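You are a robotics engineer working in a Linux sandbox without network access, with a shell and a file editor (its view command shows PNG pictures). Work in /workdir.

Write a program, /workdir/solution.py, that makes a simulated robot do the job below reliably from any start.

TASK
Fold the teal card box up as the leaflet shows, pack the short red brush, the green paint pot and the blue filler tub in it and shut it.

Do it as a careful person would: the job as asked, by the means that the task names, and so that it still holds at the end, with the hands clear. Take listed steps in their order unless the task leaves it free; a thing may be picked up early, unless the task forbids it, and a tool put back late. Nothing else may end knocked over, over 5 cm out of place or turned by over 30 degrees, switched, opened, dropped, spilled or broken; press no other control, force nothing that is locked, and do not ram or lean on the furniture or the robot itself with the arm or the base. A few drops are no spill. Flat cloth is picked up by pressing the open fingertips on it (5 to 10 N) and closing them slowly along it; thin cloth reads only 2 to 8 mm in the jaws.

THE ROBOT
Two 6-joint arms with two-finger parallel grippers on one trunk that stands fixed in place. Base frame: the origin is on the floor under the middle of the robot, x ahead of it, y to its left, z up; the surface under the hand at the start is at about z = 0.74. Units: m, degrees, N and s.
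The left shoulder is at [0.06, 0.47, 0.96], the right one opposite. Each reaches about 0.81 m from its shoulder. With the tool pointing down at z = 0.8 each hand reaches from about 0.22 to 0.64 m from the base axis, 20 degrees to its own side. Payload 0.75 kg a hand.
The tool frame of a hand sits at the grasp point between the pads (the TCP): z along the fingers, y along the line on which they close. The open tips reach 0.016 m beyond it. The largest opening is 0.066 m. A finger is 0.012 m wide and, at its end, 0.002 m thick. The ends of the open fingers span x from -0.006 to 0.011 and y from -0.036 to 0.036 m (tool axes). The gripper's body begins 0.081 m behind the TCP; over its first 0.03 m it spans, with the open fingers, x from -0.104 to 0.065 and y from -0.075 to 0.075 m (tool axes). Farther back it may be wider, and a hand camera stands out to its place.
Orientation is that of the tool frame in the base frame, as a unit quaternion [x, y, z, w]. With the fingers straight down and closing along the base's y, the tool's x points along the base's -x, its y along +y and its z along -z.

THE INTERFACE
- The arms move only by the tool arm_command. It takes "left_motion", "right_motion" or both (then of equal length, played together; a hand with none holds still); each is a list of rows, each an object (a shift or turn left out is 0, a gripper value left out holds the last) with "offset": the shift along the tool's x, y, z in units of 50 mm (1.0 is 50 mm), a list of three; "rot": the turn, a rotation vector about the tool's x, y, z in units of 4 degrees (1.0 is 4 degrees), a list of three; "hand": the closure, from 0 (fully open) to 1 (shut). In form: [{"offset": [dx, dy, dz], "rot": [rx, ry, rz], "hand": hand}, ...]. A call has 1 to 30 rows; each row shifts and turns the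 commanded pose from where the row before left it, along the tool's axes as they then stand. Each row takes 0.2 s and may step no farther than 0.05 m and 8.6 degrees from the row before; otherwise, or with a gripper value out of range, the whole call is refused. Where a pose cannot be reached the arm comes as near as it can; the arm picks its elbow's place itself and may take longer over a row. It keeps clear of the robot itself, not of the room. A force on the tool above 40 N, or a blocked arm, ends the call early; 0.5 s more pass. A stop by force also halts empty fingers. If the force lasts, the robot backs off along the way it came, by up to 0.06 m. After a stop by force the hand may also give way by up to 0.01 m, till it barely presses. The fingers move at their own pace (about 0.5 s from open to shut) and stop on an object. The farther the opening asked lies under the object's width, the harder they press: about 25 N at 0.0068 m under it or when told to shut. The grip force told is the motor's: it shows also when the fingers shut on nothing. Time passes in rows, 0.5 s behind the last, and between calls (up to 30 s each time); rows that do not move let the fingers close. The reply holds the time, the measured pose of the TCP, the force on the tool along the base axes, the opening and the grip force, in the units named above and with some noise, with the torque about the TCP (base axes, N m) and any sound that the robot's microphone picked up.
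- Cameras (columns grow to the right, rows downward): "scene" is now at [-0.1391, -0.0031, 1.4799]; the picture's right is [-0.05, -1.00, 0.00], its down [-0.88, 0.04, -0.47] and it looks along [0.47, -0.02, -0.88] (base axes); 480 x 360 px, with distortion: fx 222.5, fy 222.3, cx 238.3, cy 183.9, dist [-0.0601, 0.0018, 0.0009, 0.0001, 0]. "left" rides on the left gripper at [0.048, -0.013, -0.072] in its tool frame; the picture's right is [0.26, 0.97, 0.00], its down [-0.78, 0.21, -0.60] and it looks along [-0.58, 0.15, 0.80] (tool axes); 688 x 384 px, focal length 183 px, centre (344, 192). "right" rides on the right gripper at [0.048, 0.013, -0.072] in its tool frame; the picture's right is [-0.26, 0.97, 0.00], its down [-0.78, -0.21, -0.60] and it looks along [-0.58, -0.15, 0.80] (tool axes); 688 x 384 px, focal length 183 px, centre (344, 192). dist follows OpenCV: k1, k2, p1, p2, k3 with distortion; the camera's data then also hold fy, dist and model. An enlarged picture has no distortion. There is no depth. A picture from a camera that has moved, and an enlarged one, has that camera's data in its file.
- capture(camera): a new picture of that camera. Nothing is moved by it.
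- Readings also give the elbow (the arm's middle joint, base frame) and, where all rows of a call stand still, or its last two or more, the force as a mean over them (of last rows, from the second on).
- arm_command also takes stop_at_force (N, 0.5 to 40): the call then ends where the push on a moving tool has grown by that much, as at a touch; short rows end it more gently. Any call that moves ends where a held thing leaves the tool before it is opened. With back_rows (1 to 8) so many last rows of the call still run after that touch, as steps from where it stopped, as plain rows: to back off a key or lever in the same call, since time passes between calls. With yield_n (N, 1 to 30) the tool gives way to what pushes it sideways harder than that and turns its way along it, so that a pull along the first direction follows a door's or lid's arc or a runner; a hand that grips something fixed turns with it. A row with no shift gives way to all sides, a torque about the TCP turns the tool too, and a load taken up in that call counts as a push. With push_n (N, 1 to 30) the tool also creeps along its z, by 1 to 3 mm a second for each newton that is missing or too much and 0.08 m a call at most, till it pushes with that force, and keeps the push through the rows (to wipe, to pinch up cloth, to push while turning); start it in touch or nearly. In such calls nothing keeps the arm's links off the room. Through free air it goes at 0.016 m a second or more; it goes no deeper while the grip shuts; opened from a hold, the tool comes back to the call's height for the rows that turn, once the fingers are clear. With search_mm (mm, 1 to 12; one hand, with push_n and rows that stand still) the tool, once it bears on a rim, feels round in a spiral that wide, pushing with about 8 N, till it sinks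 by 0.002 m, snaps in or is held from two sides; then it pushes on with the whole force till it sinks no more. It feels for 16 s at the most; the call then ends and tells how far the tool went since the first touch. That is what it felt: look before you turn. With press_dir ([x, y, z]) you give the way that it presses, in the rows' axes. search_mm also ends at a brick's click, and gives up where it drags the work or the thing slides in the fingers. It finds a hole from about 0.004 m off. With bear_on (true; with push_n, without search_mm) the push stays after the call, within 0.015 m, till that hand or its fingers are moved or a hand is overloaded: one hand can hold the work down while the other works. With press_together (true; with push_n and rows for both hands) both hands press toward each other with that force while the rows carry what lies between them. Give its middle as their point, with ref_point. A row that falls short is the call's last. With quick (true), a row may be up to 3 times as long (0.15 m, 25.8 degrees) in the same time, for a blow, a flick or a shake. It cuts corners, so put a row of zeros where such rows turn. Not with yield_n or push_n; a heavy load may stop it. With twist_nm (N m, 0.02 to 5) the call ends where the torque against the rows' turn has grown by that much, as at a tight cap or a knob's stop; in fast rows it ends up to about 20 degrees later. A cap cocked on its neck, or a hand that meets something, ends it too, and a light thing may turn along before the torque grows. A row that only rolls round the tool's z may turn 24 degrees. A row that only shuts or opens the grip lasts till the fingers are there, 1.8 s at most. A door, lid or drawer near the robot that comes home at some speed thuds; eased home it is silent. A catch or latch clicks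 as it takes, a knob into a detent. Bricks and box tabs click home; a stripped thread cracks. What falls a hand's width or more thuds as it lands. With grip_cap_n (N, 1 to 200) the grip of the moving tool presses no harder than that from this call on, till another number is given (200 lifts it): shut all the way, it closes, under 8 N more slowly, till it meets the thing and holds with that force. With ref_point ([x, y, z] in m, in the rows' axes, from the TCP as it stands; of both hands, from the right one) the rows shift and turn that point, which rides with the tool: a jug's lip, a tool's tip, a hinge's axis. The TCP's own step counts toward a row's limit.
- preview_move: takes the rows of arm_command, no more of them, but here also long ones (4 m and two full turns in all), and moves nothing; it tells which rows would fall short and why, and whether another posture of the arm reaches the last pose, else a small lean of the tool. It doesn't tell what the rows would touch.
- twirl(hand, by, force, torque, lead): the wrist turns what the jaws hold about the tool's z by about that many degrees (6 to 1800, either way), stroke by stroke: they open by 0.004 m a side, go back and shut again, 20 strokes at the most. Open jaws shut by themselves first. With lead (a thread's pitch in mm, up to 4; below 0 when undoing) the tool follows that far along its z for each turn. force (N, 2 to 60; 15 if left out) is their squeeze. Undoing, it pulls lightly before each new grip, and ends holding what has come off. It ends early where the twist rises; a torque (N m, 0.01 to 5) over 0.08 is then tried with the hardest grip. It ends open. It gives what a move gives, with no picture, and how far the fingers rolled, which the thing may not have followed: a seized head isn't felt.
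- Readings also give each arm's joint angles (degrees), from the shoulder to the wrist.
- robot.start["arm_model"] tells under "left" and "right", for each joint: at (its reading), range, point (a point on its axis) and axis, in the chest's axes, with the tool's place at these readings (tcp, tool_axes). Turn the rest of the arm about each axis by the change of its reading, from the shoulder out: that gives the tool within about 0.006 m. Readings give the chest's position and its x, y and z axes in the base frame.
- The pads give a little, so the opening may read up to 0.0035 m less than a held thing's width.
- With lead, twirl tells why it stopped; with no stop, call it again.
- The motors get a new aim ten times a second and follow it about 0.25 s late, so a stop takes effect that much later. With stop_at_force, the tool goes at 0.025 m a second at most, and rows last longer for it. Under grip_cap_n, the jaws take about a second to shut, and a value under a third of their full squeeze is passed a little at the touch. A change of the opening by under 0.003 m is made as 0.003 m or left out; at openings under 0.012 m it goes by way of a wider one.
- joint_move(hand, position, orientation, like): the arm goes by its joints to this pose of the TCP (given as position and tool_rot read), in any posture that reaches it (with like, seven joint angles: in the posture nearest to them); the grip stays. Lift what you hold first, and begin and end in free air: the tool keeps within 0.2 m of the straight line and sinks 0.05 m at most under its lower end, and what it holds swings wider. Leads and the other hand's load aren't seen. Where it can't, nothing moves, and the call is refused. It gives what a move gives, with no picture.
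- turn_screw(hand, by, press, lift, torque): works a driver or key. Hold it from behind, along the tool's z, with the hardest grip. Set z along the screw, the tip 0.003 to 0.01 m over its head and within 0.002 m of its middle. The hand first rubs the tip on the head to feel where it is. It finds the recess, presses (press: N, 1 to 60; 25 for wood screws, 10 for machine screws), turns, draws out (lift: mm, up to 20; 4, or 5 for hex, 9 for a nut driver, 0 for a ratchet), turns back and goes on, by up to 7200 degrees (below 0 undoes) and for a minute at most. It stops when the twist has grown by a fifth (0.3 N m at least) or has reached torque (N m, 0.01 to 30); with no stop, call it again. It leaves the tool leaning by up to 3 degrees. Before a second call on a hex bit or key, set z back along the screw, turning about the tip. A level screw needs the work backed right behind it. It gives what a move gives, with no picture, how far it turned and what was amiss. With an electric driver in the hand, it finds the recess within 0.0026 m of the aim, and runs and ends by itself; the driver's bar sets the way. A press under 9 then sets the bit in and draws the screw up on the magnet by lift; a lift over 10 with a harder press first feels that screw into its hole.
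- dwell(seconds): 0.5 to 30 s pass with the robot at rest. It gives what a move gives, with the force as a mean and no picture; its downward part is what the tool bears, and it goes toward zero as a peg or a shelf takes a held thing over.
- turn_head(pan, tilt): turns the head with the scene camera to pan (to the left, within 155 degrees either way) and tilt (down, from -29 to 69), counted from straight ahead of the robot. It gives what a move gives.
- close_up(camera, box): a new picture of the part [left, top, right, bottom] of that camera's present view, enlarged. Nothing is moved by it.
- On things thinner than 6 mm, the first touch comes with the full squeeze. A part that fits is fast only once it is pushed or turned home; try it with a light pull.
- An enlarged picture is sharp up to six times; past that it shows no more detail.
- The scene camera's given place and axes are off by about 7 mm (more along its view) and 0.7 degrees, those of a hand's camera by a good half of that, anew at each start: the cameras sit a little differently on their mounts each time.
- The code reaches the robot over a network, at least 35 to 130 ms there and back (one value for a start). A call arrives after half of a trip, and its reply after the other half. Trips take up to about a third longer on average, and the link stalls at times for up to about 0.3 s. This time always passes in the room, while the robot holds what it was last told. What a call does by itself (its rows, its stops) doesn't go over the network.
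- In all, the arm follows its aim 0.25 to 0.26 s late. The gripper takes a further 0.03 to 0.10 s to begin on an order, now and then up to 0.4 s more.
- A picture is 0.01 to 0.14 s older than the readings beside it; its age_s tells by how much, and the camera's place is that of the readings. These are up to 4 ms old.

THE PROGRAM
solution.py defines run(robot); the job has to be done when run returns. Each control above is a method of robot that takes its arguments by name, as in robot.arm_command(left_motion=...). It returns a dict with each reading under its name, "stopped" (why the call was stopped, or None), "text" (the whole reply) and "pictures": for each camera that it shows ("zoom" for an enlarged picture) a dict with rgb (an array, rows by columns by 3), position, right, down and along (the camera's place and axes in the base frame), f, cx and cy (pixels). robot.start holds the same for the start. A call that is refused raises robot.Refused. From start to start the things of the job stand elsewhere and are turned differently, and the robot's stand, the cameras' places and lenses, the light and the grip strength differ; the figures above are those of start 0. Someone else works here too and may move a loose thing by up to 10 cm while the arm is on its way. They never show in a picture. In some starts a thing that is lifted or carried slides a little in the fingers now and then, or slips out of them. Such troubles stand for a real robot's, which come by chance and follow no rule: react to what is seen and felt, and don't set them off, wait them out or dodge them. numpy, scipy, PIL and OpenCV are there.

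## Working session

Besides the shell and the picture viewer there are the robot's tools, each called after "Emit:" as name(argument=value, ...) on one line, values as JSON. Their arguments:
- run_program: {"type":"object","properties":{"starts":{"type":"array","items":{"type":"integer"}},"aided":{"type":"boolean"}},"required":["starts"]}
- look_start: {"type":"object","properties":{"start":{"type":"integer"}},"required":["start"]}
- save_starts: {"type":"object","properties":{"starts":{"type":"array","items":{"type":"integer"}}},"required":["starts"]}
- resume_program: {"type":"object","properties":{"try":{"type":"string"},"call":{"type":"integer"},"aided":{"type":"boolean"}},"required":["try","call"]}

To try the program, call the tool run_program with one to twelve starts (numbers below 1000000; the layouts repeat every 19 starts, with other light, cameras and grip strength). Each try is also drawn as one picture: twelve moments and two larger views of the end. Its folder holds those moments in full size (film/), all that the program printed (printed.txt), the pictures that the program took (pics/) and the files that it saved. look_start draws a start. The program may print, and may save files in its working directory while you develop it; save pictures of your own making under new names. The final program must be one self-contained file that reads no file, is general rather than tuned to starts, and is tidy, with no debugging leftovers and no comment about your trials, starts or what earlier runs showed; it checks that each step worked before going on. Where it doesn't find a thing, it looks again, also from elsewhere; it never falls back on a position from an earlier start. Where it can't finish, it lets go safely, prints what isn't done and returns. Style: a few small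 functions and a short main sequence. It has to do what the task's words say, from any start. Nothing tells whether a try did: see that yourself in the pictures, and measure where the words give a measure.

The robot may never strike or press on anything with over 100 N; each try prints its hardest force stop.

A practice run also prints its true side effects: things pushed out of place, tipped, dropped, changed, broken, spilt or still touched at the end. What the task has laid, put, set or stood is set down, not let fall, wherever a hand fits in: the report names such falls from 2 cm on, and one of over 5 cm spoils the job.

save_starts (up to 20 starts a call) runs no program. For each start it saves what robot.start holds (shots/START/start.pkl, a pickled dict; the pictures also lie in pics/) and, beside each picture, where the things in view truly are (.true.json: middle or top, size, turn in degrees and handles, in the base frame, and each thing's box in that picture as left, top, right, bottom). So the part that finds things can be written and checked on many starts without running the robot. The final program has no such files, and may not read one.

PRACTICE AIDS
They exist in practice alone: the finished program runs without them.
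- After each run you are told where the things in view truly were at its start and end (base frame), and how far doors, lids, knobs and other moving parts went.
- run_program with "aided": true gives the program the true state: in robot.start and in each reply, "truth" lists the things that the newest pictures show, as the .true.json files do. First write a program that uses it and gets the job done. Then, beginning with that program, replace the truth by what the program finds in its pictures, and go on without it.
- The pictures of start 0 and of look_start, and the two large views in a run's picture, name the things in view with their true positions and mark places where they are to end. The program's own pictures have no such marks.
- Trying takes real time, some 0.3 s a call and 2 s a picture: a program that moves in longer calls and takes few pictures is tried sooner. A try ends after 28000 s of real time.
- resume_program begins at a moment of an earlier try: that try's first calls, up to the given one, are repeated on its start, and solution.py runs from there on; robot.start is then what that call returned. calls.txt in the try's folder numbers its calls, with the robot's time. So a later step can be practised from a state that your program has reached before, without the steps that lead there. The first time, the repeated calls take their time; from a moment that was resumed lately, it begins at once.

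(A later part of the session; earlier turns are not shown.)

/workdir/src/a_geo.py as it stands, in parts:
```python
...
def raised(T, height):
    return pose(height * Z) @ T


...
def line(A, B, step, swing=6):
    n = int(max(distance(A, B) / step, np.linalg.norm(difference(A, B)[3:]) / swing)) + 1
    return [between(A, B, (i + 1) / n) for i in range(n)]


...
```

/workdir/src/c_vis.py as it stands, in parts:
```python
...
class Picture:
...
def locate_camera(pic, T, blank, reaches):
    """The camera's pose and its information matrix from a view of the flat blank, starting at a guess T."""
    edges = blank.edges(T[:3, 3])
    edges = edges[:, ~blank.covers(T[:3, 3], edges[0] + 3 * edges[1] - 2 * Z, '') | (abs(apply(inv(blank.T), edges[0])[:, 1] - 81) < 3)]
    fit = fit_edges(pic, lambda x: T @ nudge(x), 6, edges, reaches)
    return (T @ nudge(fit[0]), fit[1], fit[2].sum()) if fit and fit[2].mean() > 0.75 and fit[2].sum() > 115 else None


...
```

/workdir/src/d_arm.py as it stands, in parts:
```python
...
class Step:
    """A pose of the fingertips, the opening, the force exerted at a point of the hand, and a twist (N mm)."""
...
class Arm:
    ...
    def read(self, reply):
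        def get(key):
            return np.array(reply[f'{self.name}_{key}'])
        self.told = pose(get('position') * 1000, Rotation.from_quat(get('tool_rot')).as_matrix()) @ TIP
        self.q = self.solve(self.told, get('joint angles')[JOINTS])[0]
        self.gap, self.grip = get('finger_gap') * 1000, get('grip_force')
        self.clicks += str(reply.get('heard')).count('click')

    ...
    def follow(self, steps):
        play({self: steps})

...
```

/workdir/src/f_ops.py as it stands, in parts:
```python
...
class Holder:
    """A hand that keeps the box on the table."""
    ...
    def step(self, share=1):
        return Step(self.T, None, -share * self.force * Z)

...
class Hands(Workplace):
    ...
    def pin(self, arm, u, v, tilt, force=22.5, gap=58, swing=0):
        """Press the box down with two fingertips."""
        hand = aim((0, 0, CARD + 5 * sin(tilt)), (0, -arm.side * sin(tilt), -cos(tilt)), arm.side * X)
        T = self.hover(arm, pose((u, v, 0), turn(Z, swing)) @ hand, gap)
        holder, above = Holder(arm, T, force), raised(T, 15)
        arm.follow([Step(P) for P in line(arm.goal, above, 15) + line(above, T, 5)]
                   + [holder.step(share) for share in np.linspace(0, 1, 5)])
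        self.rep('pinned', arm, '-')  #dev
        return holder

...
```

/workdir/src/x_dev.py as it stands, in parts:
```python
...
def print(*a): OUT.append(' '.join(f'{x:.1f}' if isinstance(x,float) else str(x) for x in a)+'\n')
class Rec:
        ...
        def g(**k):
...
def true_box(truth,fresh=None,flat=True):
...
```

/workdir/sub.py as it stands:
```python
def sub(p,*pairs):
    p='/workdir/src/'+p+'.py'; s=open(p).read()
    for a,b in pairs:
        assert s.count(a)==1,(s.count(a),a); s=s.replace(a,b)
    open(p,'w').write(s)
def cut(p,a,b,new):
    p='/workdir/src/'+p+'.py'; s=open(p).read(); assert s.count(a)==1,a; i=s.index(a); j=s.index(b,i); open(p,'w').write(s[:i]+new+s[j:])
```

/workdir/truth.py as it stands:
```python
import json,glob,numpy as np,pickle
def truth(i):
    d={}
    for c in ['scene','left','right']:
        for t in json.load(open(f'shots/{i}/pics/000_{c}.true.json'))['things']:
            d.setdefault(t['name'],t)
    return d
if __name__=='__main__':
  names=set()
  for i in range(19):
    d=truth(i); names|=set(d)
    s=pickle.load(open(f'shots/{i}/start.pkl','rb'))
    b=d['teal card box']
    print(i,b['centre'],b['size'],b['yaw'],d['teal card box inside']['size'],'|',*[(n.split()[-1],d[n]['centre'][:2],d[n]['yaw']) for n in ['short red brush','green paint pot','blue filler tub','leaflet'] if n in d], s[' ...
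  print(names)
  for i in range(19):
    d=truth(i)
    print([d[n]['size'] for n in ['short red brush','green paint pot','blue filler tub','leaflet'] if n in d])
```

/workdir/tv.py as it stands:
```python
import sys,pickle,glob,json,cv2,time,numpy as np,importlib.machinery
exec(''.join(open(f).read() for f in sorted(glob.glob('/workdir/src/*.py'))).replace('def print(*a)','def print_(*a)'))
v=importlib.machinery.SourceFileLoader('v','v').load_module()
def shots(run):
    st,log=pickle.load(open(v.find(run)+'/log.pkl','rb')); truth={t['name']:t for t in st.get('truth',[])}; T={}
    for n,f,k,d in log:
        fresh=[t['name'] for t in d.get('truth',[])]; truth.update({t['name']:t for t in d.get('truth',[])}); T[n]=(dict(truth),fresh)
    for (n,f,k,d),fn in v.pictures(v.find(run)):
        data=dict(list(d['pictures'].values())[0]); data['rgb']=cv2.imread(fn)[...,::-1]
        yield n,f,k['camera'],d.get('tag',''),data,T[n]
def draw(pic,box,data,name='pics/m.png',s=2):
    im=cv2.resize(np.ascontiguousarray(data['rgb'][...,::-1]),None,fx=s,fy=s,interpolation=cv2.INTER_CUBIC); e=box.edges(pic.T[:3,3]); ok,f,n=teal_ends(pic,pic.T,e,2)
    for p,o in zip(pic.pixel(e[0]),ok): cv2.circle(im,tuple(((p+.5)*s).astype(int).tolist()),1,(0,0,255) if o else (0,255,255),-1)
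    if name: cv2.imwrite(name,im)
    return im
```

```bash
cd /workdir && cat > e.py <<'E'
from sub import *
sub('f_ops',('''        """Press the box down with two fingertips."""''','''        """Press the box down with two fingertips, feeling for the height at which they meet it."""'''),
('''        holder, above = Holder(arm, T, force), raised(T, 15)
        arm.follow([Step(P) for P in line(arm.goal, above, 15) + line(above, T, 5)]
                   + [holder.step(share) for share in np.linspace(0, 1, 5)])
''','''        holder, above = Holder(arm, raised(T, 3), force), raised(T, 15)
        arm.follow([Step(P) for P in line(arm.goal, above, 15) + line(above, holder.T, 5)]
                   + [holder.step(share) for share in np.linspace(0, 1, 5)])
        for _ in range(4):
            miss = arm.T[2, 3] - holder.T[2, 3] - 1.5
            if abs(miss) > 1:
                holder.T = raised(holder.T, miss)
                arm.follow([holder.step()] * 2)
        print('pin height', holder.T[2, 3] - T[2, 3])  #dev
'''))
E
python3 e.py && ./mk 99 && ./dry.py 7 | cut -c1-160; grep -n "Picture(" src/*.py | cut -c1-170; python3 - <<'E'
exec(open('/workdir/tv.py').read())
# the white balance on the cast pictures: camera fits offline
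for n,f,cam,tag,data,T in shots('062_start90'):
    if cam=='left' and n<50:
        if f=='close_up': g=TEAL/np.median(data['rgb'][:,280:400],(0,1))
        else:
            box=true_box(*T); p=Picture(data,g); fit=locate_camera(p,p.T,box,(30, 20, 12, 8, 5, 3, 2, 2)); print(n,g.round(2),fit and fit[2])
E
```

```text
##### 7
pin height -3.0
  !! right go:602/sweep:1014 platform=18 q [ 63.  34. 101.  -8.  35. -16.]
  !! left sweep:1015 platform=17 q [ 45.  54.  70.  39.  41. -77.]
 time 1016
src/d_arm.py:30:        self.mount, self.mount_found, self.gains = inv(self.told) @ Picture(robot.start['pictures'][name]).T, False, 1
src/d_arm.py:161:        pic = Picture(self.robot.capture(camera=self.name)['pictures'][self.name], self.gains)
src/d_arm.py:169:        pic = Picture(data, self.gains)
src/e_look.py:9:        self.gains, self.wide, self.near, self.left = white_balance(Picture(robot.start['pictures']['scene'])), None, None, None
src/e_look.py:41:        return Picture(reply['pictures']['zoom'], self.gains, self.correction)
src/e_look.py:46:            self.wide = Picture(self.robot.capture(camera='scene')['pictures']['scene'], self.gains, self.correction)
19 [1.4 1.  0.8] 212
23 [1.4 1.  0.9] 290
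27 [1.3 1.  0.8] 142
31 [1.4 1.  0.8] 151
35 [1.4 1.1 0.9] 230
44 [1.4 1.  0.8] 208
48 [1.4 1.  0.9] 294
```

Emit:
run_program(starts=[79,81,89,90,127,140,141,142,143,150], aided=true)

```text
start 79: the program ran to its end; ended at 404 s after 219 calls; force stops 0; side effects: none; picture: runs/065_start79/film.png
truly, at the start (base frame, m): teal card box middle [0.482, -0.206, 0.741], turned 152.0 degrees; short red brush middle [0.455, 0.165, 0.748], turned 23.0 degrees; teal card box inside top [0.481, -0.207, 0.743], turned 152.0 degrees; green paint pot middle [0.558, 0.084, 0.757], turned 127.0 degrees; blue filler tub middle [0.55, 0.297, 0.754], turned -21.0 degrees; teal card box right side middle [0.385, -0.155, 0.741], turned to 0.0 degrees (shut 90.0, open 0.0); teal card box right front ear middle [0.437, -0.056, 0.741], turned to -0.0 degrees (shut 90.0, open 0.0); teal card box right back ear middle [0.335, -0.252, 0.741], turned to 0.0 degrees (shut 90.0, open 0.0); teal card box front wall middle [0.533, -0.109, 0.741], turned to -0.0 degrees (shut 90.0, open 0.0); teal card box back wall middle [0.431, -0.303, 0.741], turned to -0.0 degrees (shut 90.0, open 0.0); teal card box wall top middle [0.545, -0.086, 0.741], turned to -0.0 degrees (shut 90.0, open 0.0); teal card box right lid wing middle [0.293, -0.351, 0.741], turned to 0.0 degrees (shut 90.0, open 0.0); teal card box inner wall middle [0.556, -0.064, 0.741], turned to 0.0 degrees (shut 90.0, open 0.0); teal card box lid middle [0.383, -0.395, 0.741], turned to 0.0 degrees (shut 90.0, open 0.0); teal card box left side middle [0.578, -0.257, 0.741], turned to 0.0 degrees (shut 90.0, open 0.0); leaflet middle [0.743, 0.087, 0.873], turned -82.0 degrees
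truly, at the end (base frame, m): teal card box middle [0.381, -0.071, 0.741], turned 173.0 degrees; short red brush middle [0.431, 0.256, 0.748], turned 1.0 degrees; teal card box inside top [0.381, -0.073, 0.743], turned 173.0 degrees; green paint pot middle [0.336, 0.257, 0.757], turned 127.0 degrees; blue filler tub middle [0.55, 0.297, 0.754], turned -21.0 degrees; teal card box lid flap middle [0.34, -0.381, 0.742], turned to 0.4 degrees (shut 90.0, open 0.0); teal card box lid middle [0.353, -0.283, 0.741], turned to -0.0 degrees (shut 90.0, open 0.0); teal card box right lid wing middle [0.254, -0.273, 0.742], turned to 0.2 degrees (shut 90.0, open 0.0); teal card box left lid wing middle [0.451, -0.298, 0.742], turned to 0.3 degrees (shut 90.0, open 0.0); teal card box back wall middle [0.367, -0.18, 0.742], turned to 0.0 degrees (shut 90.0, open 0.0); teal card box right back ear middle [0.259, -0.165, 0.742], turned to 0.1 degrees (shut 90.0, open 0.0); teal card box left back ear middle [0.475, -0.193, 0.742], turned to 0.3 degrees (shut 90.0, open 0.0); teal card box inner wall middle [0.401, 0.088, 0.742], turned to -0.0 degrees (shut 90.0, open 0.0); teal card box right front ear middle [0.287, 0.054, 0.742], turned to 0.3 degrees (shut 90.0, open 0.0); teal card box wall top middle [0.398, 0.063, 0.742], turned to 0.5 degrees (shut 90.0, open 0.0); teal card box right side middle [0.272, -0.057, 0.742], turned to 0.3 degrees (shut 90.0, open 0.0)
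truly, parts that move: teal card box right side turns from 90 (shut) to 0 (open) degrees: 0 at the start, -0.1 to 0.4 on the way, 0.3 at the end; teal card box right front ear turns from 90 (shut) to 0 (open) degrees: -0 at the start, -0 to 0.3 on the way, 0.3 at the end; teal card box right back ear turns from 90 (shut) to 0 (open) degrees: 0 at the start, 0 to 0.2 on the way, 0.1 at the end; teal card box front wall turns from 90 (shut) to 0 (open) degrees: -0 at the start, -0.1 to 0.3 on the way, 0 at the end; teal card box back wall turns from 90 (shut) to 0 (open) degrees: -0 at the start, -0.2 to 0.1 on the way, 0 at the end; teal card box wall top turns from 90 (shut) to 0 (open) degrees: -0 at the start, -0 to 1.2 on the way, 0.5 at the end; teal card box right lid wing turns from 90 (shut) to 0 (open) degrees: 0 at the start, 0 to 0.3 on the way, 0.2 at the end; teal card box inner wall turns from 90 (shut) to 0 (open) degrees: 0 at the start, 0 to 0 on the way, -0 at the end

start 81: the program ran to its end; ended at 1208 s after 582 calls; force stops 2, the hardest at 40 N; side effects: none; picture: runs/065_start81/film.png
truly, at the start (base frame, m): teal card box middle [0.285, -0.249, 0.741], turned 161.0 degrees; short red brush middle [0.331, 0.039, 0.748], turned 95.0 degrees; teal card box inside top [0.285, -0.25, 0.743], turned 161.0 degrees; green paint pot middle [0.342, 0.218, 0.757], turned 57.0 degrees; blue filler tub middle [0.415, 0.049, 0.754], turned 125.0 degrees; teal card box left side middle [0.388, -0.284, 0.741], turned to 0.0 degrees (shut 90.0, open 0.0); teal card box left front ear middle [0.425, -0.179, 0.741], turned to -0.0 degrees (shut 90.0, open 0.0); teal card box left back ear middle [0.353, -0.387, 0.741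], turned to 0.0 degrees (shut 90.0, open 0.0); teal card box front wall middle [0.321, -0.145, 0.741], turned to -0.0 degrees (shut 90.0, open 0.0); teal card box back wall middle [0.25, -0.352, 0.741], turned to -0.0 degrees (shut 90.0, open 0.0); teal card box wall top middle [0.329, -0.121, 0.741], turned to -0.0 degrees (shut 90.0, open 0.0); teal card box inner wall middle [0.338, -0.097, 0.741], turned to 0.0 degrees (shut 90.0, open 0.0); teal card box left lid wing middle [0.308, -0.485, 0.741], turned to 0.0 degrees (shut 90.0, open 0.0); teal card box right front ear middle [0.219, -0.107, 0.741], turned to -0.0 degrees (shut 90.0, open 0.0); teal card box lid middle [0.216, -0.45, 0.741], turned to 0.0 degrees (shut 90.0, open 0.0); leaflet middle [0.576, -0.53, 0.873], turned 90.0 degrees
truly, at the end (base frame, m): teal card box middle [0.338, -0.013, 0.741], turned 171.0 degrees; short red brush middle [0.329, -0.056, 0.751], turned 171.0 degrees; teal card box inside top [0.337, -0.015, 0.743], turned 171.0 degrees; green paint pot middle [0.304, 0.007, 0.76], turned 47.0 degrees; blue filler tub middle [0.37, -0.003, 0.757], turned 115.0 degrees; leaflet middle [0.578, -0.53, 0.873], turned 90.0 degrees; teal card box back wall middle [0.325, -0.098, 0.764], turned to 90.5 degrees (shut 90.0, open 0.0); teal card box left back ear middle [0.386, -0.105, 0.764], turned to 90.0 degrees (shut 90.0, open 0.0); teal card box right back ear middle [0.264, -0.086, 0.764], turned to 90.0 degrees (shut 90.0, open 0.0); teal card box wall top middle [0.35, 0.07, 0.787], turned to 83.0 degrees (shut 90.0, open 0.0); teal card box front wall middle [0.351, 0.073, 0.764], turned to 89.4 degrees (shut 90.0, open 0.0); teal card box inner wall middle [0.35, 0.066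, 0.765], turned to 96.0 degrees (shut 90.0, open 0.0); teal card box lid flap middle [0.349, 0.062, 0.762], turned to 88.8 degrees (shut 90.0, open 0.0); teal card box lid middle [0.337, -0.018, 0.784], turned to 91.5 degrees (shut 90.0, open 0.0); teal card box left lid wing middle [0.419, -0.028, 0.766], turned to 87.6 degrees (shut 90.0, open 0.0)
truly, parts that move: teal card box left side turns from 90 (shut) to 0 (open) degrees: 0 at the start, 0 to 147.1 on the way, 89.3 at the end; teal card box left front ear turns from 90 (shut) to 0 (open) degrees: -0 at the start, -30.1 to 146.5 on the way, 89.6 at the end; teal card box left back ear turns from 90 (shut) to 0 (open) degrees: 0 at the start, -30 to 151.2 on the way, 90 at the end; teal card box front wall turns from 90 (shut) to 0 (open) degrees: -0 at the start, -0.1 to 90.6 on the way, 89.4 at the end; teal card box back wall turns from 90 (shut) to 0 (open) degrees: -0 at the start, -0.4 to 90.6 on the way, 90.5 at the end; teal card box wall top turns from 90 (shut) to 0 (open) degrees: -0 at the start, -0 to 98.4 on the way, 83 at the end; teal card box inner wall turns from 90 (shut) to 0 (open) degrees: 0 at the start, 0 to 105.8 on the way, 96 at the end; teal card box left lid wing turns from 90 (shut) to 0 (open) degrees: 0 at the start, 0 to 114.8 on the way, 87.6 at the end

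start 89: the program ran to its end; ended at 1134 s after 558 calls; force stops 1, the hardest at 40 N; side effects: none; picture: runs/065_start89/film.png
truly, at the start (base frame, m): teal card box middle [0.373, -0.129, 0.741], turned 176.0 degrees; short red brush middle [0.351, 0.24, 0.748], turned -40.0 degrees; teal card box inside top [0.373, -0.13, 0.743], turned 176.0 degrees; green paint pot middle [0.451, 0.106, 0.757], turned -49.0 degrees; blue filler tub middle [0.454, 0.214, 0.754], turned 169.0 degrees; teal card box right side middle [0.264, -0.122, 0.741], turned to 0.0 degrees (shut 90.0, open 0.0); teal card box right front ear middle [0.271, -0.01, 0.741], turned to -0.0 degrees (shut 90.0, open 0.0); teal card box front wall middle [0.379, -0.02, 0.741], turned to -0.0 degrees (shut 90.0, open 0.0); teal card box wall top middle [0.381, 0.006, 0.741], turned to -0.0 degrees (shut 90.0, open 0.0); teal card box inner wall middle [0.383, 0.032, 0.741], turned to 0.0 degrees (shut 90.0, open 0.0); leaflet middle [0.628, 0.066, 0.873], turned -84.0 degrees; teal card box right back ear middle [0.257, -0.23, 0.741], turned to 0.0 degrees (shut 90.0, open 0.0); teal card box back wall middle [0.366, -0.238, 0.741], turned to -0.0 degrees (shut 90.0, open 0.0); teal card box left side middle [0.482, -0.135, 0.741], turned to 0.0 degrees (shut 90.0, open 0.0); teal card box left front ear middle [0.488, -0.024, 0.741], turned to -0.0 degrees (shut 90.0, open 0.0); teal card box left back ear middle [0.475, -0.244, 0.741], turned to 0.0 degrees (shut 90.0, open 0.0)
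truly, at the end (base frame, m): teal card box middle [0.33, 0.02, 0.741], turned -180.0 degrees; short red brush middle [0.33, -0.024, 0.751], turned -1.0 degrees; teal card box inside top [0.33, 0.019, 0.743], turned -180.0 degrees; green paint pot middle [0.297, 0.036, 0.76], turned -51.0 degrees; blue filler tub middle [0.365, 0.032, 0.757], turned -127.0 degrees; leaflet middle [0.626, -0.43, 0.873], turned 90.0 degrees; teal card box wall top middle [0.33, 0.104, 0.787], turned to 82.5 degrees (shut 90.0, open 0.0); teal card box front wall middle [0.33, 0.107, 0.764], turned to 89.4 degrees (shut 90.0, open 0.0); teal card box inner wall middle [0.33, 0.1, 0.765], turned to 96.5 degrees (shut 90.0, open 0.0); teal card box lid flap middle [0.33, 0.097, 0.763], turned to 89.1 degrees (shut 90.0, open 0.0); teal card box back wall middle [0.33, -0.066, 0.764], turned to 90.5 degrees (shut 90.0, open 0.0); teal card box right back ear middle [0.269, -0.063, 0.764], turned to 90.0 degrees (shut 90.0, open 0.0); teal card box lid middle [0.33, 0.016, 0.784], turned to 91.3 degrees (shut 90.0, open 0.0); teal card box right side middle [0.243, 0.02, 0.764], turned to 89.3 degrees (shut 90.0, open 0.0); teal card box right lid wing middle [0.247, 0.018, 0.766], turned to 87.5 degrees (shut 90.0, open 0.0)
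truly, parts that move: teal card box right side turns from 90 (shut) to 0 (open) degrees: 0 at the start, 0 to 145.6 on the way, 89.3 at the end; teal card box right front ear turns from 90 (shut) to 0 (open) degrees: -0 at the start, -26.7 to 148.4 on the way, 89.6 at the end; teal card box front wall turns from 90 (shut) to 0 (open) degrees: -0 at the start, -0.1 to 90.7 on the way, 89.4 at the end; teal card box wall top turns from 90 (shut) to 0 (open) degrees: -0 at the start, -0 to 98.7 on the way, 82.5 at the end; teal card box inner wall turns from 90 (shut) to 0 (open) degrees: 0 at the start, 0 to 108.3 on the way, 96.5 at the end; teal card box right back ear turns from 90 (shut) to 0 (open) degrees: 0 at the start, -26.7 to 149 on the way, 90 at the end; teal card box back wall turns from 90 (shut) to 0 (open) degrees: -0 at the start, -0.6 to 90.6 on the way, 90.5 at the end; teal card box left side turns from 90 (shut) to 0 (open) degrees: 0 at the start, 0 to 148 on the way, 89.3 at the end

start 90: the program ran to its end; ended at 1134 s after 541 calls; force stops 1, the hardest at 40 N; side effects: none; picture: runs/065_start90/film.png
truly, at the start (base frame, m): teal card box middle [0.42, -0.146, 0.741], turned 179.0 degrees; short red brush middle [0.347, 0.243, 0.748], turned 152.0 degrees; teal card box inside top [0.42, -0.148, 0.743], turned 179.0 degrees; green paint pot middle [0.54, 0.153, 0.757], turned 14.0 degrees; blue filler tub middle [0.32, 0.125, 0.754], turned -90.0 degrees; teal card box right side middle [0.311, -0.144, 0.741], turned to 0.0 degrees (shut 90.0, open 0.0); teal card box back wall middle [0.418, -0.255, 0.741], turned to -0.0 degrees (shut 90.0, open 0.0); teal card box right back ear middle [0.309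, -0.253, 0.741], turned to 0.0 degrees (shut 90.0, open 0.0); teal card box front wall middle [0.422, -0.037, 0.741], turned to -0.0 degrees (shut 90.0, open 0.0); teal card box left side middle [0.529, -0.148, 0.741], turned to 0.0 degrees (shut 90.0, open 0.0); teal card box right front ear middle [0.313, -0.033, 0.741], turned to -0.0 degrees (shut 90.0, open 0.0); teal card box left back ear middle [0.527, -0.257, 0.741], turned to 0.0 degrees (shut 90.0, open 0.0); teal card box wall top middle [0.422, -0.011, 0.741], turned to -0.0 degrees (shut 90.0, open 0.0); teal card box lid middle [0.416, -0.359, 0.741], turned to 0.0 degrees (shut 90.0, open 0.0); teal card box right lid wing middle [0.317, -0.361, 0.741], turned to 0.0 degrees (shut 90.0, open 0.0); teal card box inner wall middle [0.422, 0.014, 0.741], turned to 0.0 degrees (shut 90.0, open 0.0)
truly, at the end (base frame, m): teal card box middle [0.338, 0.013, 0.741], turned 173.0 degrees; teal card box inside top [0.338, 0.012, 0.743], turned 173.0 degrees; green paint pot middle [0.303, 0.035, 0.76], turned 7.0 degrees; teal card box wall top middle [0.349, 0.096, 0.787], turned to 82.1 degrees (shut 90.0, open 0.0); teal card box front wall middle [0.349, 0.1, 0.764], turned to 89.4 degrees (shut 90.0, open 0.0); teal card box inner wall middle [0.348, 0.092, 0.765], turned to 96.9 degrees (shut 90.0, open 0.0); teal card box lid flap middle [0.348, 0.089, 0.766], turned to 90.0 degrees (shut 90.0, open 0.0); teal card box back wall middle [0.327, -0.072, 0.764], turned to 90.5 degrees (shut 90.0, open 0.0); leaflet middle [0.676, -0.38, 0.873], turned 90.0 degrees; teal card box right back ear middle [0.266, -0.061, 0.764], turned to 90.0 degrees (shut 90.0, open 0.0); teal card box right side middle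 [0.252, 0.025, 0.764], turned to 89.2 degrees (shut 90.0, open 0.0); teal card box right lid wing middle [0.256, 0.022, 0.768], turned to 87.5 degrees (shut 90.0, open 0.0); teal card box lid middle [0.337, 0.009, 0.785], turned to 90.4 degrees (shut 90.0, open 0.0)
truly, parts that move: teal card box right side turns from 90 (shut) to 0 (open) degrees: 0 at the start, 0 to 146.9 on the way, 89.2 at the end; teal card box back wall turns from 90 (shut) to 0 (open) degrees: -0 at the start, -0.4 to 90.6 on the way, 90.5 at the end; teal card box right back ear turns from 90 (shut) to 0 (open) degrees: 0 at the start, -28.8 to 150.1 on the way, 90 at the end; teal card box front wall turns from 90 (shut) to 0 (open) degrees: -0 at the start, -0.1 to 90.6 on the way, 89.4 at the end; teal card box left side turns from 90 (shut) to 0 (open) degrees: 0 at the start, 0 to 146.6 on the way, 89.2 at the end; teal card box right front ear turns from 90 (shut) to 0 (open) degrees: -0 at the start, -28.9 to 149.4 on the way, 89.6 at the end; teal card box left back ear turns from 90 (shut) to 0 (open) degrees: 0 at the start, -27.9 to 148.6 on the way, 90 at the end; teal card box wall top turns from 90 (shut) to 0 (open) degrees: -0 at the start, -0 to 98.6 on the way, 82.1 at the end

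start 127: the program ran to its end; ended at 1095 s after 548 calls; force stops 2, the hardest at 40 N; side effects: none; picture: runs/065_start127/film.png
truly, at the start (base frame, m): teal card box middle [0.373, -0.129, 0.741], turned 176.0 degrees; short red brush middle [0.351, 0.24, 0.748], turned -40.0 degrees; teal card box inside top [0.373, -0.13, 0.743], turned 176.0 degrees; green paint pot middle [0.451, 0.106, 0.757], turned -49.0 degrees; blue filler tub middle [0.454, 0.214, 0.754], turned 169.0 degrees; teal card box front wall middle [0.379, -0.02, 0.741], turned to -0.0 degrees (shut 90.0, open 0.0); teal card box right side middle [0.264, -0.122, 0.741], turned to 0.0 degrees (shut 90.0, open 0.0); teal card box wall top middle [0.381, 0.006, 0.741], turned to -0.0 degrees (shut 90.0, open 0.0); teal card box right front ear middle [0.271, -0.01, 0.741], turned to -0.0 degrees (shut 90.0, open 0.0); teal card box inner wall middle [0.383, 0.032, 0.741], turned to 0.0 degrees (shut 90.0, open 0.0); teal card box left side middle [0.482, -0.135, 0.741], turned to 0.0 degrees (shut 90.0, open 0.0); teal card box left front ear middle [0.488, -0.024, 0.741], turned to -0.0 degrees (shut 90.0, open 0.0); teal card box back wall middle [0.366, -0.238, 0.741], turned to -0.0 degrees (shut 90.0, open 0.0); teal card box right back ear middle [0.257, -0.23, 0.741], turned to 0.0 degrees (shut 90.0, open 0.0); teal card box left back ear middle [0.475, -0.244, 0.741], turned to 0.0 degrees (shut 90.0, open 0.0); leaflet middle [0.628, 0.066, 0.873], turned -84.0 degrees
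truly, at the end (base frame, m): teal card box middle [0.344, -0.018, 0.741], turned 169.0 degrees; teal card box inside top [0.343, -0.02, 0.743], turned 169.0 degrees; green paint pot middle [0.309, 0.003, 0.76], turned -60.0 degrees; leaflet middle [0.626, -0.43, 0.873], turned 90.0 degrees; teal card box back wall middle [0.328, -0.103, 0.764], turned to 90.5 degrees (shut 90.0, open 0.0); teal card box right back ear middle [0.268, -0.089, 0.764], turned to 90.0 degrees (shut 90.0, open 0.0); teal card box wall top middle [0.359, 0.064, 0.787], turned to 81.5 degrees (shut 90.0, open 0.0); teal card box front wall middle [0.36, 0.067, 0.764], turned to 89.4 degrees (shut 90.0, open 0.0); teal card box inner wall middle [0.358, 0.06, 0.765], turned to 97.5 degrees (shut 90.0, open 0.0); teal card box lid flap middle [0.358, 0.057, 0.762], turned to 88.6 degrees (shut 90.0, open 0.0); teal card box lid middle [0.343, -0.023, 0.783], turned to 91.8 degrees (shut 90.0, open 0.0); teal card box left lid wing middle [0.425, -0.036, 0.766], turned to 87.6 degrees (shut 90.0, open 0.0); teal card box left side middle [0.429, -0.034, 0.764], turned to 89.4 degrees (shut 90.0, open 0.0)
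truly, parts that move: teal card box front wall turns from 90 (shut) to 0 (open) degrees: -0 at the start, -0.1 to 90.2 on the way, 89.4 at the end; teal card box right side turns from 90 (shut) to 0 (open) degrees: 0 at the start, 0 to 146.8 on the way, 88.8 at the end; teal card box wall top turns from 90 (shut) to 0 (open) degrees: -0 at the start, -0 to 98 on the way, 81.5 at the end; teal card box right front ear turns from 90 (shut) to 0 (open) degrees: -0 at the start, -28.5 to 150 on the way, 89.6 at the end; teal card box inner wall turns from 90 (shut) to 0 (open) degrees: 0 at the start, 0 to 108.4 on the way, 97.5 at the end; teal card box left side turns from 90 (shut) to 0 (open) degrees: 0 at the start, 0 to 151 on the way, 89.4 at the end; teal card box left front ear turns from 90 (shut) to 0 (open) degrees: -0 at the start, -45.3 to 146.6 on the way, 89.6 at the end; teal card box back wall turns from 90 (shut) to 0 (open) degrees: -0 at the start, -0.6 to 90.6 on the way, 90.5 at the end

start 140: the program ran to its end; ended at 967 s after 480 calls; force stops 0; side effects: none; picture: runs/065_start140/film.png
truly, at the start (base frame, m): teal card box middle [0.323, -0.21, 0.741], turned -164.0 degrees; short red brush middle [0.359, 0.228, 0.748], turned 42.0 degrees; teal card box inside top [0.324, -0.211, 0.743], turned -164.0 degrees; green paint pot middle [0.399, 0.072, 0.757], turned 161.0 degrees; blue filler tub middle [0.319, 0.057, 0.754], turned -85.0 degrees; teal card box front wall middle [0.294, -0.104, 0.741], turned to -0.0 degrees (shut 90.0, open 0.0); teal card box wall top middle [0.287, -0.079, 0.741], turned to -0.0 degrees (shut 90.0, open 0.0); teal card box inner wall middle [0.28, -0.055, 0.741],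 turned to 0.0 degrees (shut 90.0, open 0.0); teal card box left side middle [0.428, -0.18, 0.741], turned to 0.0 degrees (shut 90.0, open 0.0); teal card box left front ear middle [0.398, -0.073, 0.741], turned to -0.0 degrees (shut 90.0, open 0.0); teal card box right side middle [0.218, -0.239, 0.741], turned to 0.0 degrees (shut 90.0, open 0.0); teal card box right front ear middle [0.188, -0.131, 0.741], turned to -0.0 degrees (shut 90.0, open 0.0); leaflet middle [0.619, 0.025, 0.873], turned -87.0 degrees; teal card box back wall middle [0.353, -0.315, 0.741], turned to -0.0 degrees (shut 90.0, open 0.0); teal card box left back ear middle [0.457, -0.285, 0.741], turned to 0.0 degrees (shut 90.0, open 0.0); teal card box right back ear middle [0.247, -0.343, 0.741], turned to 0.0 degrees (shut 90.0, open 0.0)
truly, at the end (base frame, m): teal card box middle [0.345, -0.007, 0.741], turned 169.0 degrees; teal card box inside top [0.345, -0.008, 0.743], turned 169.0 degrees; green paint pot middle [0.314, 0.018, 0.76], turned 150.0 degrees; leaflet middle [0.626, -0.48, 0.873], turned 90.0 degrees; teal card box back wall middle [0.329, -0.091, 0.764], turned to 90.5 degrees (shut 90.0, open 0.0); teal card box wall top middle [0.361, 0.075, 0.787], turned to 84.4 degrees (shut 90.0, open 0.0); teal card box right back ear middle [0.269, -0.077, 0.764], turned to 90.0 degrees (shut 90.0, open 0.0); teal card box front wall middle [0.362, 0.079, 0.764], turned to 89.4 degrees (shut 90.0, open 0.0); teal card box inner wall middle [0.361, 0.072, 0.765], turned to 94.6 degrees (shut 90.0, open 0.0); teal card box lid flap middle [0.36, 0.068, 0.762], turned to 88.6 degrees (shut 90.0, open 0.0); teal card box lid middle [0.345, -0.011, 0.783], turned to 91.8 degrees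 (shut 90.0, open 0.0); teal card box right side middle [0.26, 0.01, 0.764], turned to 89.4 degrees (shut 90.0, open 0.0)
truly, parts that move: teal card box front wall turns from 90 (shut) to 0 (open) degrees: -0 at the start, -0.1 to 90.5 on the way, 89.4 at the end; teal card box wall top turns from 90 (shut) to 0 (open) degrees: -0 at the start, -0 to 98.1 on the way, 84.4 at the end; teal card box inner wall turns from 90 (shut) to 0 (open) degrees: 0 at the start, 0 to 108.4 on the way, 94.6 at the end; teal card box left side turns from 90 (shut) to 0 (open) degrees: 0 at the start, 0 to 153.2 on the way, 89.6 at the end; teal card box left front ear turns from 90 (shut) to 0 (open) degrees: -0 at the start, -53.5 to 147.3 on the way, 89.6 at the end; teal card box right side turns from 90 (shut) to 0 (open) degrees: 0 at the start, 0 to 147.3 on the way, 89.4 at the end; teal card box right front ear turns from 90 (shut) to 0 (open) degrees: -0 at the start, -30.9 to 148 on the way, 89.6 at the end; teal card box back wall turns from 90 (shut) to 0 (open) degrees: -0 at the start, -0.4 to 90.6 on the way, 90.5 at the end

start 141: the program ran to its end; ended at 1216 s after 596 calls; force stops 2, the hardest at 40 N; side effects: none; picture: runs/065_start141/film.png
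truly, at the start (base frame, m): teal card box middle [0.401, -0.11, 0.741], turned 158.0 degrees; short red brush middle [0.446, 0.276, 0.748], turned 110.0 degrees; teal card box inside top [0.401, -0.112, 0.743], turned 158.0 degrees; green paint pot middle [0.55, 0.143, 0.757], turned -6.0 degrees; blue filler tub middle [0.322, 0.141, 0.754], turned 46.0 degrees; teal card box right side middle [0.3, -0.07, 0.741], turned to 0.0 degrees (shut 90.0, open 0.0); teal card box right front ear middle [0.342, 0.034, 0.741], turned to -0.0 degrees (shut 90.0, open 0.0); teal card box front wall middle [0.442, -0.009, 0.741], turned to -0.0 degrees (shut 90.0, open 0.0); teal card box right back ear middle [0.26, -0.171, 0.741], turned to 0.0 degrees (shut 90.0, open 0.0); teal card box back wall middle [0.361, -0.212, 0.741], turned to -0.0 degrees (shut 90.0, open 0.0); teal card box wall top middle [0.452, 0.015, 0.741], turned to -0.0 degrees (shut 90.0, open 0.0); teal card box inner wall middle [0.461, 0.039, 0.741], turned to 0.0 degrees (shut 90.0, open 0.0); teal card box left side middle [0.503, -0.151, 0.741], turned to 0.0 degrees (shut 90.0, open 0.0); teal card box left front ear middle [0.544, -0.047, 0.741], turned to -0.0 degrees (shut 90.0, open 0.0); teal card box left back ear middle [0.462, -0.252, 0.741], turned to 0.0 degrees (shut 90.0, open 0.0); teal card box right lid wing middle [0.229, -0.274, 0.741], turned to 0.0 degrees (shut 90.0, open 0.0)
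truly, at the end (base frame, m): teal card box middle [0.33, -0.016, 0.741], turned 168.0 degrees; teal card box inside top [0.33, -0.018, 0.743], turned 168.0 degrees; green paint pot middle [0.296, 0.005, 0.76], turned -19.0 degrees; blue filler tub middle [0.369, -0.011, 0.757], turned 33.0 degrees; teal card box back wall middle [0.313, -0.101, 0.764], turned to 90.5 degrees (shut 90.0, open 0.0); teal card box right back ear middle [0.253, -0.085, 0.764], turned to 90.0 degrees (shut 90.0, open 0.0); teal card box wall top middle [0.347, 0.066, 0.787], turned to 83.0 degrees (shut 90.0, open 0.0); teal card box front wall middle [0.348, 0.069, 0.764], turned to 89.4 degrees (shut 90.0, open 0.0); teal card box inner wall middle [0.346, 0.062, 0.765], turned to 96.0 degrees (shut 90.0, open 0.0); leaflet middle [0.676, -0.38, 0.873], turned 90.0 degrees; teal card box lid flap middle [0.346, 0.059, 0.763], turned to 89.1 degrees (shut 90.0, open 0.0); teal card box lid middle [0.329, -0.02, 0.784], turned to 91.3 degrees (shut 90.0, open 0.0); teal card box left lid wing middle [0.411, -0.035, 0.766], turned to 87.5 degrees (shut 90.0, open 0.0); teal card box left side middle [0.415, -0.034, 0.764], turned to 89.3 degrees (shut 90.0, open 0.0)
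truly, parts that move: teal card box right side turns from 90 (shut) to 0 (open) degrees: 0 at the start, 0 to 145.2 on the way, 88.9 at the end; teal card box right front ear turns from 90 (shut) to 0 (open) degrees: -0 at the start, -25.4 to 147.6 on the way, 89.6 at the end; teal card box front wall turns from 90 (shut) to 0 (open) degrees: -0 at the start, -0.1 to 90.5 on the way, 89.4 at the end; teal card box right back ear turns from 90 (shut) to 0 (open) degrees: 0 at the start, -25.4 to 150.9 on the way, 90 at the end; teal card box back wall turns from 90 (shut) to 0 (open) degrees: -0 at the start, -0.2 to 90.6 on the way, 90.5 at the end; teal card box wall top turns from 90 (shut) to 0 (open) degrees: -0 at the start, -0 to 98.5 on the way, 83 at the end; teal card box inner wall turns from 90 (shut) to 0 (open) degrees: 0 at the start, 0 to 103 on the way, 96 at the end; teal card box left side turns from 90 (shut) to 0 (open) degrees: 0 at the start, 0 to 147.5 on the way, 89.3 at the end

start 142: the program ran to its end; ended at 871 s after 431 calls; force stops 0; side effects: kit box lid is still touched; kit box right dust is still touched; picture: runs/065_start142/film.png
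truly, at the start (base frame, m): teal card box middle [0.323, -0.25, 0.741], turned 159.0 degrees; short red brush middle [0.339, 0.183, 0.748], turned -23.0 degrees; teal card box inside top [0.323, -0.251, 0.743], turned 159.0 degrees; green paint pot middle [0.348, 0.07, 0.757], turned -71.0 degrees; blue filler tub middle [0.343, -0.007, 0.754], turned -70.0 degrees; teal card box left side middle [0.425, -0.289, 0.741], turned to 0.0 degrees (shut 90.0, open 0.0); teal card box left front ear middle [0.465, -0.184, 0.741], turned to -0.0 degrees (shut 90.0, open 0.0); teal card box front wall middle [0.362, -0.147, 0.741], turned to -0.0 degrees (shut 90.0, open 0.0); teal card box wall top middle [0.372, -0.123, 0.741], turned to -0.0 degrees (shut 90.0, open 0.0); teal card box inner wall middle [0.381, -0.1, 0.741], turned to 0.0 degrees (shut 90.0, open 0.0); teal card box left back ear middle [0.386, -0.39, 0.741], turned to 0.0 degrees (shut 90.0, open 0.0); leaflet middle [0.592, -0.037, 0.873], turned -91.0 degrees; teal card box back wall middle [0.284, -0.352, 0.741], turned to -0.0 degrees (shut 90.0, open 0.0); teal card box right side middle [0.221, -0.21, 0.741], turned to 0.0 degrees (shut 90.0, open 0.0); teal card box right front ear middle [0.261, -0.106, 0.741], turned to -0.0 degrees (shut 90.0, open 0.0); teal card box left lid wing middle [0.339, -0.487, 0.741], turned to 0.0 degrees (shut 90.0, open 0.0)
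truly, at the end (base frame, m): teal card box middle [0.376, 0.104, 0.742], turned -179.0 degrees; short red brush middle [0.375, 0.263, 0.748], turned 1.0 degrees; teal card box inside top [0.376, 0.102, 0.743], turned -179.0 degrees; green paint pot middle [0.286, 0.263, 0.757], turned -92.0 degrees; blue filler tub middle [0.482, 0.262, 0.754], turned -71.0 degrees; teal card box lid middle [0.381, -0.109, 0.741], turned to 0.1 degrees (shut 90.0, open 0.0); teal card box right lid wing middle [0.283, -0.115, 0.749], turned to 25.3 degrees (shut 90.0, open 0.0); teal card box back wall middle [0.378, -0.005, 0.741], turned to -0.1 degrees (shut 90.0, open 0.0); teal card box left lid wing middle [0.471, -0.11, 0.757], turned to 61.1 degrees (shut 90.0, open 0.0); teal card box lid flap middle [0.383, -0.209, 0.742], turned to 0.8 degrees (shut 90.0, open 0.0); teal card box left back ear middle [0.439, 0.023, 0.764], turned to 90.6 degrees (shut 90.0, open 0.0); teal card box right back ear middle [0.316, 0.018, 0.764], turned to 88.1 degrees (shut 90.0, open 0.0); teal card box left side middle [0.462, 0.106, 0.764], turned to 90.2 degrees (shut 90.0, open 0.0); leaflet middle [0.592, -0.037, 0.873], turned -91.0 degrees; teal card box right side middle [0.289, 0.102, 0.764], turned to 88.8 degrees (shut 90.0, open 0.0); teal card box inner wall middle [0.374, 0.184, 0.765], turned to 96.3 degrees (shut 90.0, open 0.0)
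truly, parts that move: teal card box left side turns from 90 (shut) to 0 (open) degrees: 0 at the start, 0 to 156.7 on the way, 90.2 at the end; teal card box left front ear turns from 90 (shut) to 0 (open) degrees: -0 at the start, -65.1 to 146.5 on the way, 89.6 at the end; teal card box front wall turns from 90 (shut) to 0 (open) degrees: -0 at the start, -0.1 to 90.5 on the way, 89.4 at the end; teal card box wall top turns from 90 (shut) to 0 (open) degrees: -0 at the start, -0 to 98.2 on the way, 82.7 at the end; teal card box inner wall turns from 90 (shut) to 0 (open) degrees: 0 at the start, 0 to 108.8 on the way, 96.3 at the end; teal card box left back ear turns from 90 (shut) to 0 (open) degrees: 0 at the start, -65 to 153.8 on the way, 90.6 at the end; teal card box back wall turns from 90 (shut) to 0 (open) degrees: -0 at the start, -0.5 to 0.3 on the way, -0.1 at the end; teal card box right side turns from 90 (shut) to 0 (open) degrees: 0 at the start, 0 to 147.2 on the way, 88.8 at the end

start 143: the program ran to its end; ended at 1043 s after 509 calls; force stops 1, the hardest at 40 N; side effects: none; picture: runs/065_start143/film.png
truly, at the start (base frame, m): teal card box middle [0.355, -0.221, 0.741], turned -177.0 degrees; short red brush middle [0.45, 0.161, 0.748], turned 87.0 degrees; teal card box inside top [0.355, -0.222, 0.743], turned -177.0 degrees; green paint pot middle [0.294, 0.062, 0.757], turned 168.0 degrees; blue filler tub middle [0.485, 0.038, 0.754], turned -136.0 degrees; teal card box left side middle [0.464, -0.215, 0.741], turned to 0.0 degrees (shut 90.0, open 0.0); teal card box front wall middle [0.349, -0.111, 0.741], turned to -0.0 degrees (shut 90.0, open 0.0); teal card box back wall middle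 [0.36, -0.33, 0.741], turned to -0.0 degrees (shut 90.0, open 0.0); teal card box right side middle [0.246, -0.226, 0.741], turned to 0.0 degrees (shut 90.0, open 0.0); teal card box inner wall middle [0.346, -0.06, 0.741], turned to 0.0 degrees (shut 90.0, open 0.0); teal card box wall top middle [0.347, -0.086, 0.741], turned to -0.0 degrees (shut 90.0, open 0.0); teal card box left front ear middle [0.457, -0.103, 0.741], turned to -0.0 degrees (shut 90.0, open 0.0); teal card box left back ear middle [0.469, -0.323, 0.741], turned to 0.0 degrees (shut 90.0, open 0.0); teal card box right front ear middle [0.24, -0.115, 0.741], turned to -0.0 degrees (shut 90.0, open 0.0); teal card box right back ear middle [0.252, -0.335, 0.741], turned to 0.0 degrees (shut 90.0, open 0.0); teal card box lid middle [0.366, -0.433, 0.741], turned to 0.0 degrees (shut 90.0, open 0.0)
truly, at the end (base frame, m): teal card box middle [0.364, -0.001, 0.741], turned 171.0 degrees; green paint pot middle [0.326, 0.019, 0.76], turned 158.0 degrees; teal card box wall top middle [0.378, 0.082, 0.787], turned to 82.1 degrees (shut 90.0, open 0.0); teal card box back wall middle [0.35, -0.086, 0.764], turned to 90.5 degrees (shut 90.0, open 0.0); teal card box front wall middle [0.378, 0.085, 0.764], turned to 89.4 degrees (shut 90.0, open 0.0); teal card box inner wall middle [0.377, 0.078, 0.765], turned to 96.9 degrees (shut 90.0, open 0.0); teal card box right back ear middle [0.29, -0.073, 0.764], turned to 90.0 degrees (shut 90.0, open 0.0); teal card box lid flap middle [0.377, 0.075, 0.764], turned to 89.5 degrees (shut 90.0, open 0.0); leaflet middle [0.676, -0.48, 0.873], turned 90.0 degrees; teal card box right side middle [0.278, 0.014, 0.764], turned to 89.2 degrees (shut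 90.0, open 0.0); teal card box right lid wing middle [0.282, 0.011, 0.767], turned to 87.5 degrees (shut 90.0, open 0.0); teal card box lid middle [0.363, -0.005, 0.785], turned to 90.9 degrees (shut 90.0, open 0.0)
truly, parts that move: teal card box left side turns from 90 (shut) to 0 (open) degrees: 0 at the start, 0 to 146.6 on the way, 89.2 at the end; teal card box front wall turns from 90 (shut) to 0 (open) degrees: -0 at the start, -0.1 to 90.6 on the way, 89.4 at the end; teal card box back wall turns from 90 (shut) to 0 (open) degrees: -0 at the start, -0.2 to 90.6 on the way, 90.5 at the end; teal card box right side turns from 90 (shut) to 0 (open) degrees: 0 at the start, 0 to 147.2 on the way, 89.2 at the end; teal card box inner wall turns from 90 (shut) to 0 (open) degrees: 0 at the start, 0 to 108.3 on the way, 96.9 at the end; teal card box wall top turns from 90 (shut) to 0 (open) degrees: -0 at the start, -0 to 98.5 on the way, 82.1 at the end; teal card box left front ear turns from 90 (shut) to 0 (open) degrees: -0 at the start, -27.9 to 145.5 on the way, 89.6 at the end; teal card box left back ear turns from 90 (shut) to 0 (open) degrees: 0 at the start, -27.9 to 150.3 on the way, 90 at the end

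start 150: the program ran to its end; ended at 841 s after 401 calls; force stops 0; side effects: none; picture: runs/065_start150/film.png
truly, at the start (base frame, m): teal card box middle [0.345, -0.006, 0.741], turned 164.0 degrees; short red brush middle [0.398, 0.197, 0.749], turned -150.0 degrees; teal card box inside top [0.345, -0.008, 0.743], turned 164.0 degrees; green paint pot middle [0.378, 0.315, 0.757], turned 104.0 degrees; blue filler tub middle [0.299, 0.372, 0.754], turned -104.0 degrees; teal card box right side middle [0.24, 0.023, 0.741], turned to 0.0 degrees (shut 90.0, open 0.0); teal card box right back ear middle [0.211, -0.081, 0.741], turned to 0.0 degrees (shut 90.0, open 0.0); teal card box back wall middle [0.316, -0.111, 0.741], turned to -0.0 degrees (shut 90.0, open 0.0); teal card box right front ear middle [0.27, 0.131, 0.741], turned to 0.0 degrees (shut 90.0, open 0.0); teal card box front wall middle [0.375, 0.099, 0.741], turned to -0.0 degrees (shut 90.0, open 0.0); teal card box wall top middle [0.382, 0.124, 0.741], turned to -0.0 degrees (shut 90.0, open 0.0); teal card box left side middle [0.451, -0.036, 0.741], turned to 0.0 degrees (shut 90.0, open 0.0); teal card box inner wall middle [0.389, 0.149, 0.741], turned to -0.0 degrees (shut 90.0, open 0.0); teal card box left back ear middle [0.421, -0.14, 0.741], turned to 0.0 degrees (shut 90.0, open 0.0); teal card box left front ear middle [0.48, 0.072, 0.741], turned to 0.0 degrees (shut 90.0, open 0.0); teal card box right lid wing middle [0.192, -0.188, 0.741], turned to 0.0 degrees (shut 90.0, open 0.0)
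truly, at the end (base frame, m): teal card box middle [0.355, 0.121, 0.742], turned -179.0 degrees; short red brush middle [0.365, 0.258, 0.748], turned -178.0 degrees; teal card box inside top [0.355, 0.119, 0.743], turned -179.0 degrees; green paint pot middle [0.378, 0.315, 0.757], turned 104.0 degrees; blue filler tub middle [0.299, 0.372, 0.754], turned -104.0 degrees; teal card box wall top middle [0.354, 0.205, 0.787], turned to 82.7 degrees (shut 90.0, open 0.0); teal card box right front ear middle [0.296, 0.204, 0.764], turned to 89.6 degrees (shut 90.0, open 0.0); teal card box front wall middle [0.354, 0.208, 0.764], turned to 89.4 degrees (shut 90.0, open 0.0); teal card box inner wall middle [0.354, 0.201, 0.765], turned to 96.4 degrees (shut 90.0, open 0.0); teal card box left front ear middle [0.412, 0.205, 0.764], turned to 89.6 degrees (shut 90.0, open 0.0); teal card box lid flap middle [0.358, -0.192, 0.742], turned to 0.6 degrees (shut 90.0, open 0.0); leaflet middle [0.583, -0.331, 0.873], turned 89.0 degrees; teal card box right side middle [0.268, 0.12, 0.764], turned to 89.3 degrees (shut 90.0, open 0.0); leaflet middle [0.592, 0.241, 0.873], turned -86.0 degrees; teal card box left side middle [0.441, 0.122, 0.764], turned to 90.0 degrees (shut 90.0, open 0.0); teal card box right lid wing middle [0.258, -0.096, 0.743], turned to 4.8 degrees (shut 90.0, open 0.0)
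truly, parts that move: teal card box right side turns from 90 (shut) to 0 (open) degrees: 0 at the start, 0 to 150.1 on the way, 89.3 at the end; teal card box right back ear turns from 90 (shut) to 0 (open) degrees: 0 at the start, -42.5 to 148.2 on the way, 87.3 at the end; teal card box back wall turns from 90 (shut) to 0 (open) degrees: -0 at the start, -0.4 to 0.5 on the way, -0 at the end; teal card box right front ear turns from 90 (shut) to 0 (open) degrees: 0 at the start, -42.5 to 149.1 on the way, 89.6 at the end; teal card box front wall turns from 90 (shut) to 0 (open) degrees: -0 at the start, -0 to 90.5 on the way, 89.4 at the end; teal card box wall top turns from 90 (shut) to 0 (open) degrees: -0 at the start, -0 to 98.4 on the way, 82.7 at the end; teal card box left side turns from 90 (shut) to 0 (open) degrees: 0 at the start, 0 to 158.7 on the way, 90 at the end; teal card box inner wall turns from 90 (shut) to 0 (open) degrees: -0 at the start, -0 to 108.6 on the way, 96.4 at the end
```

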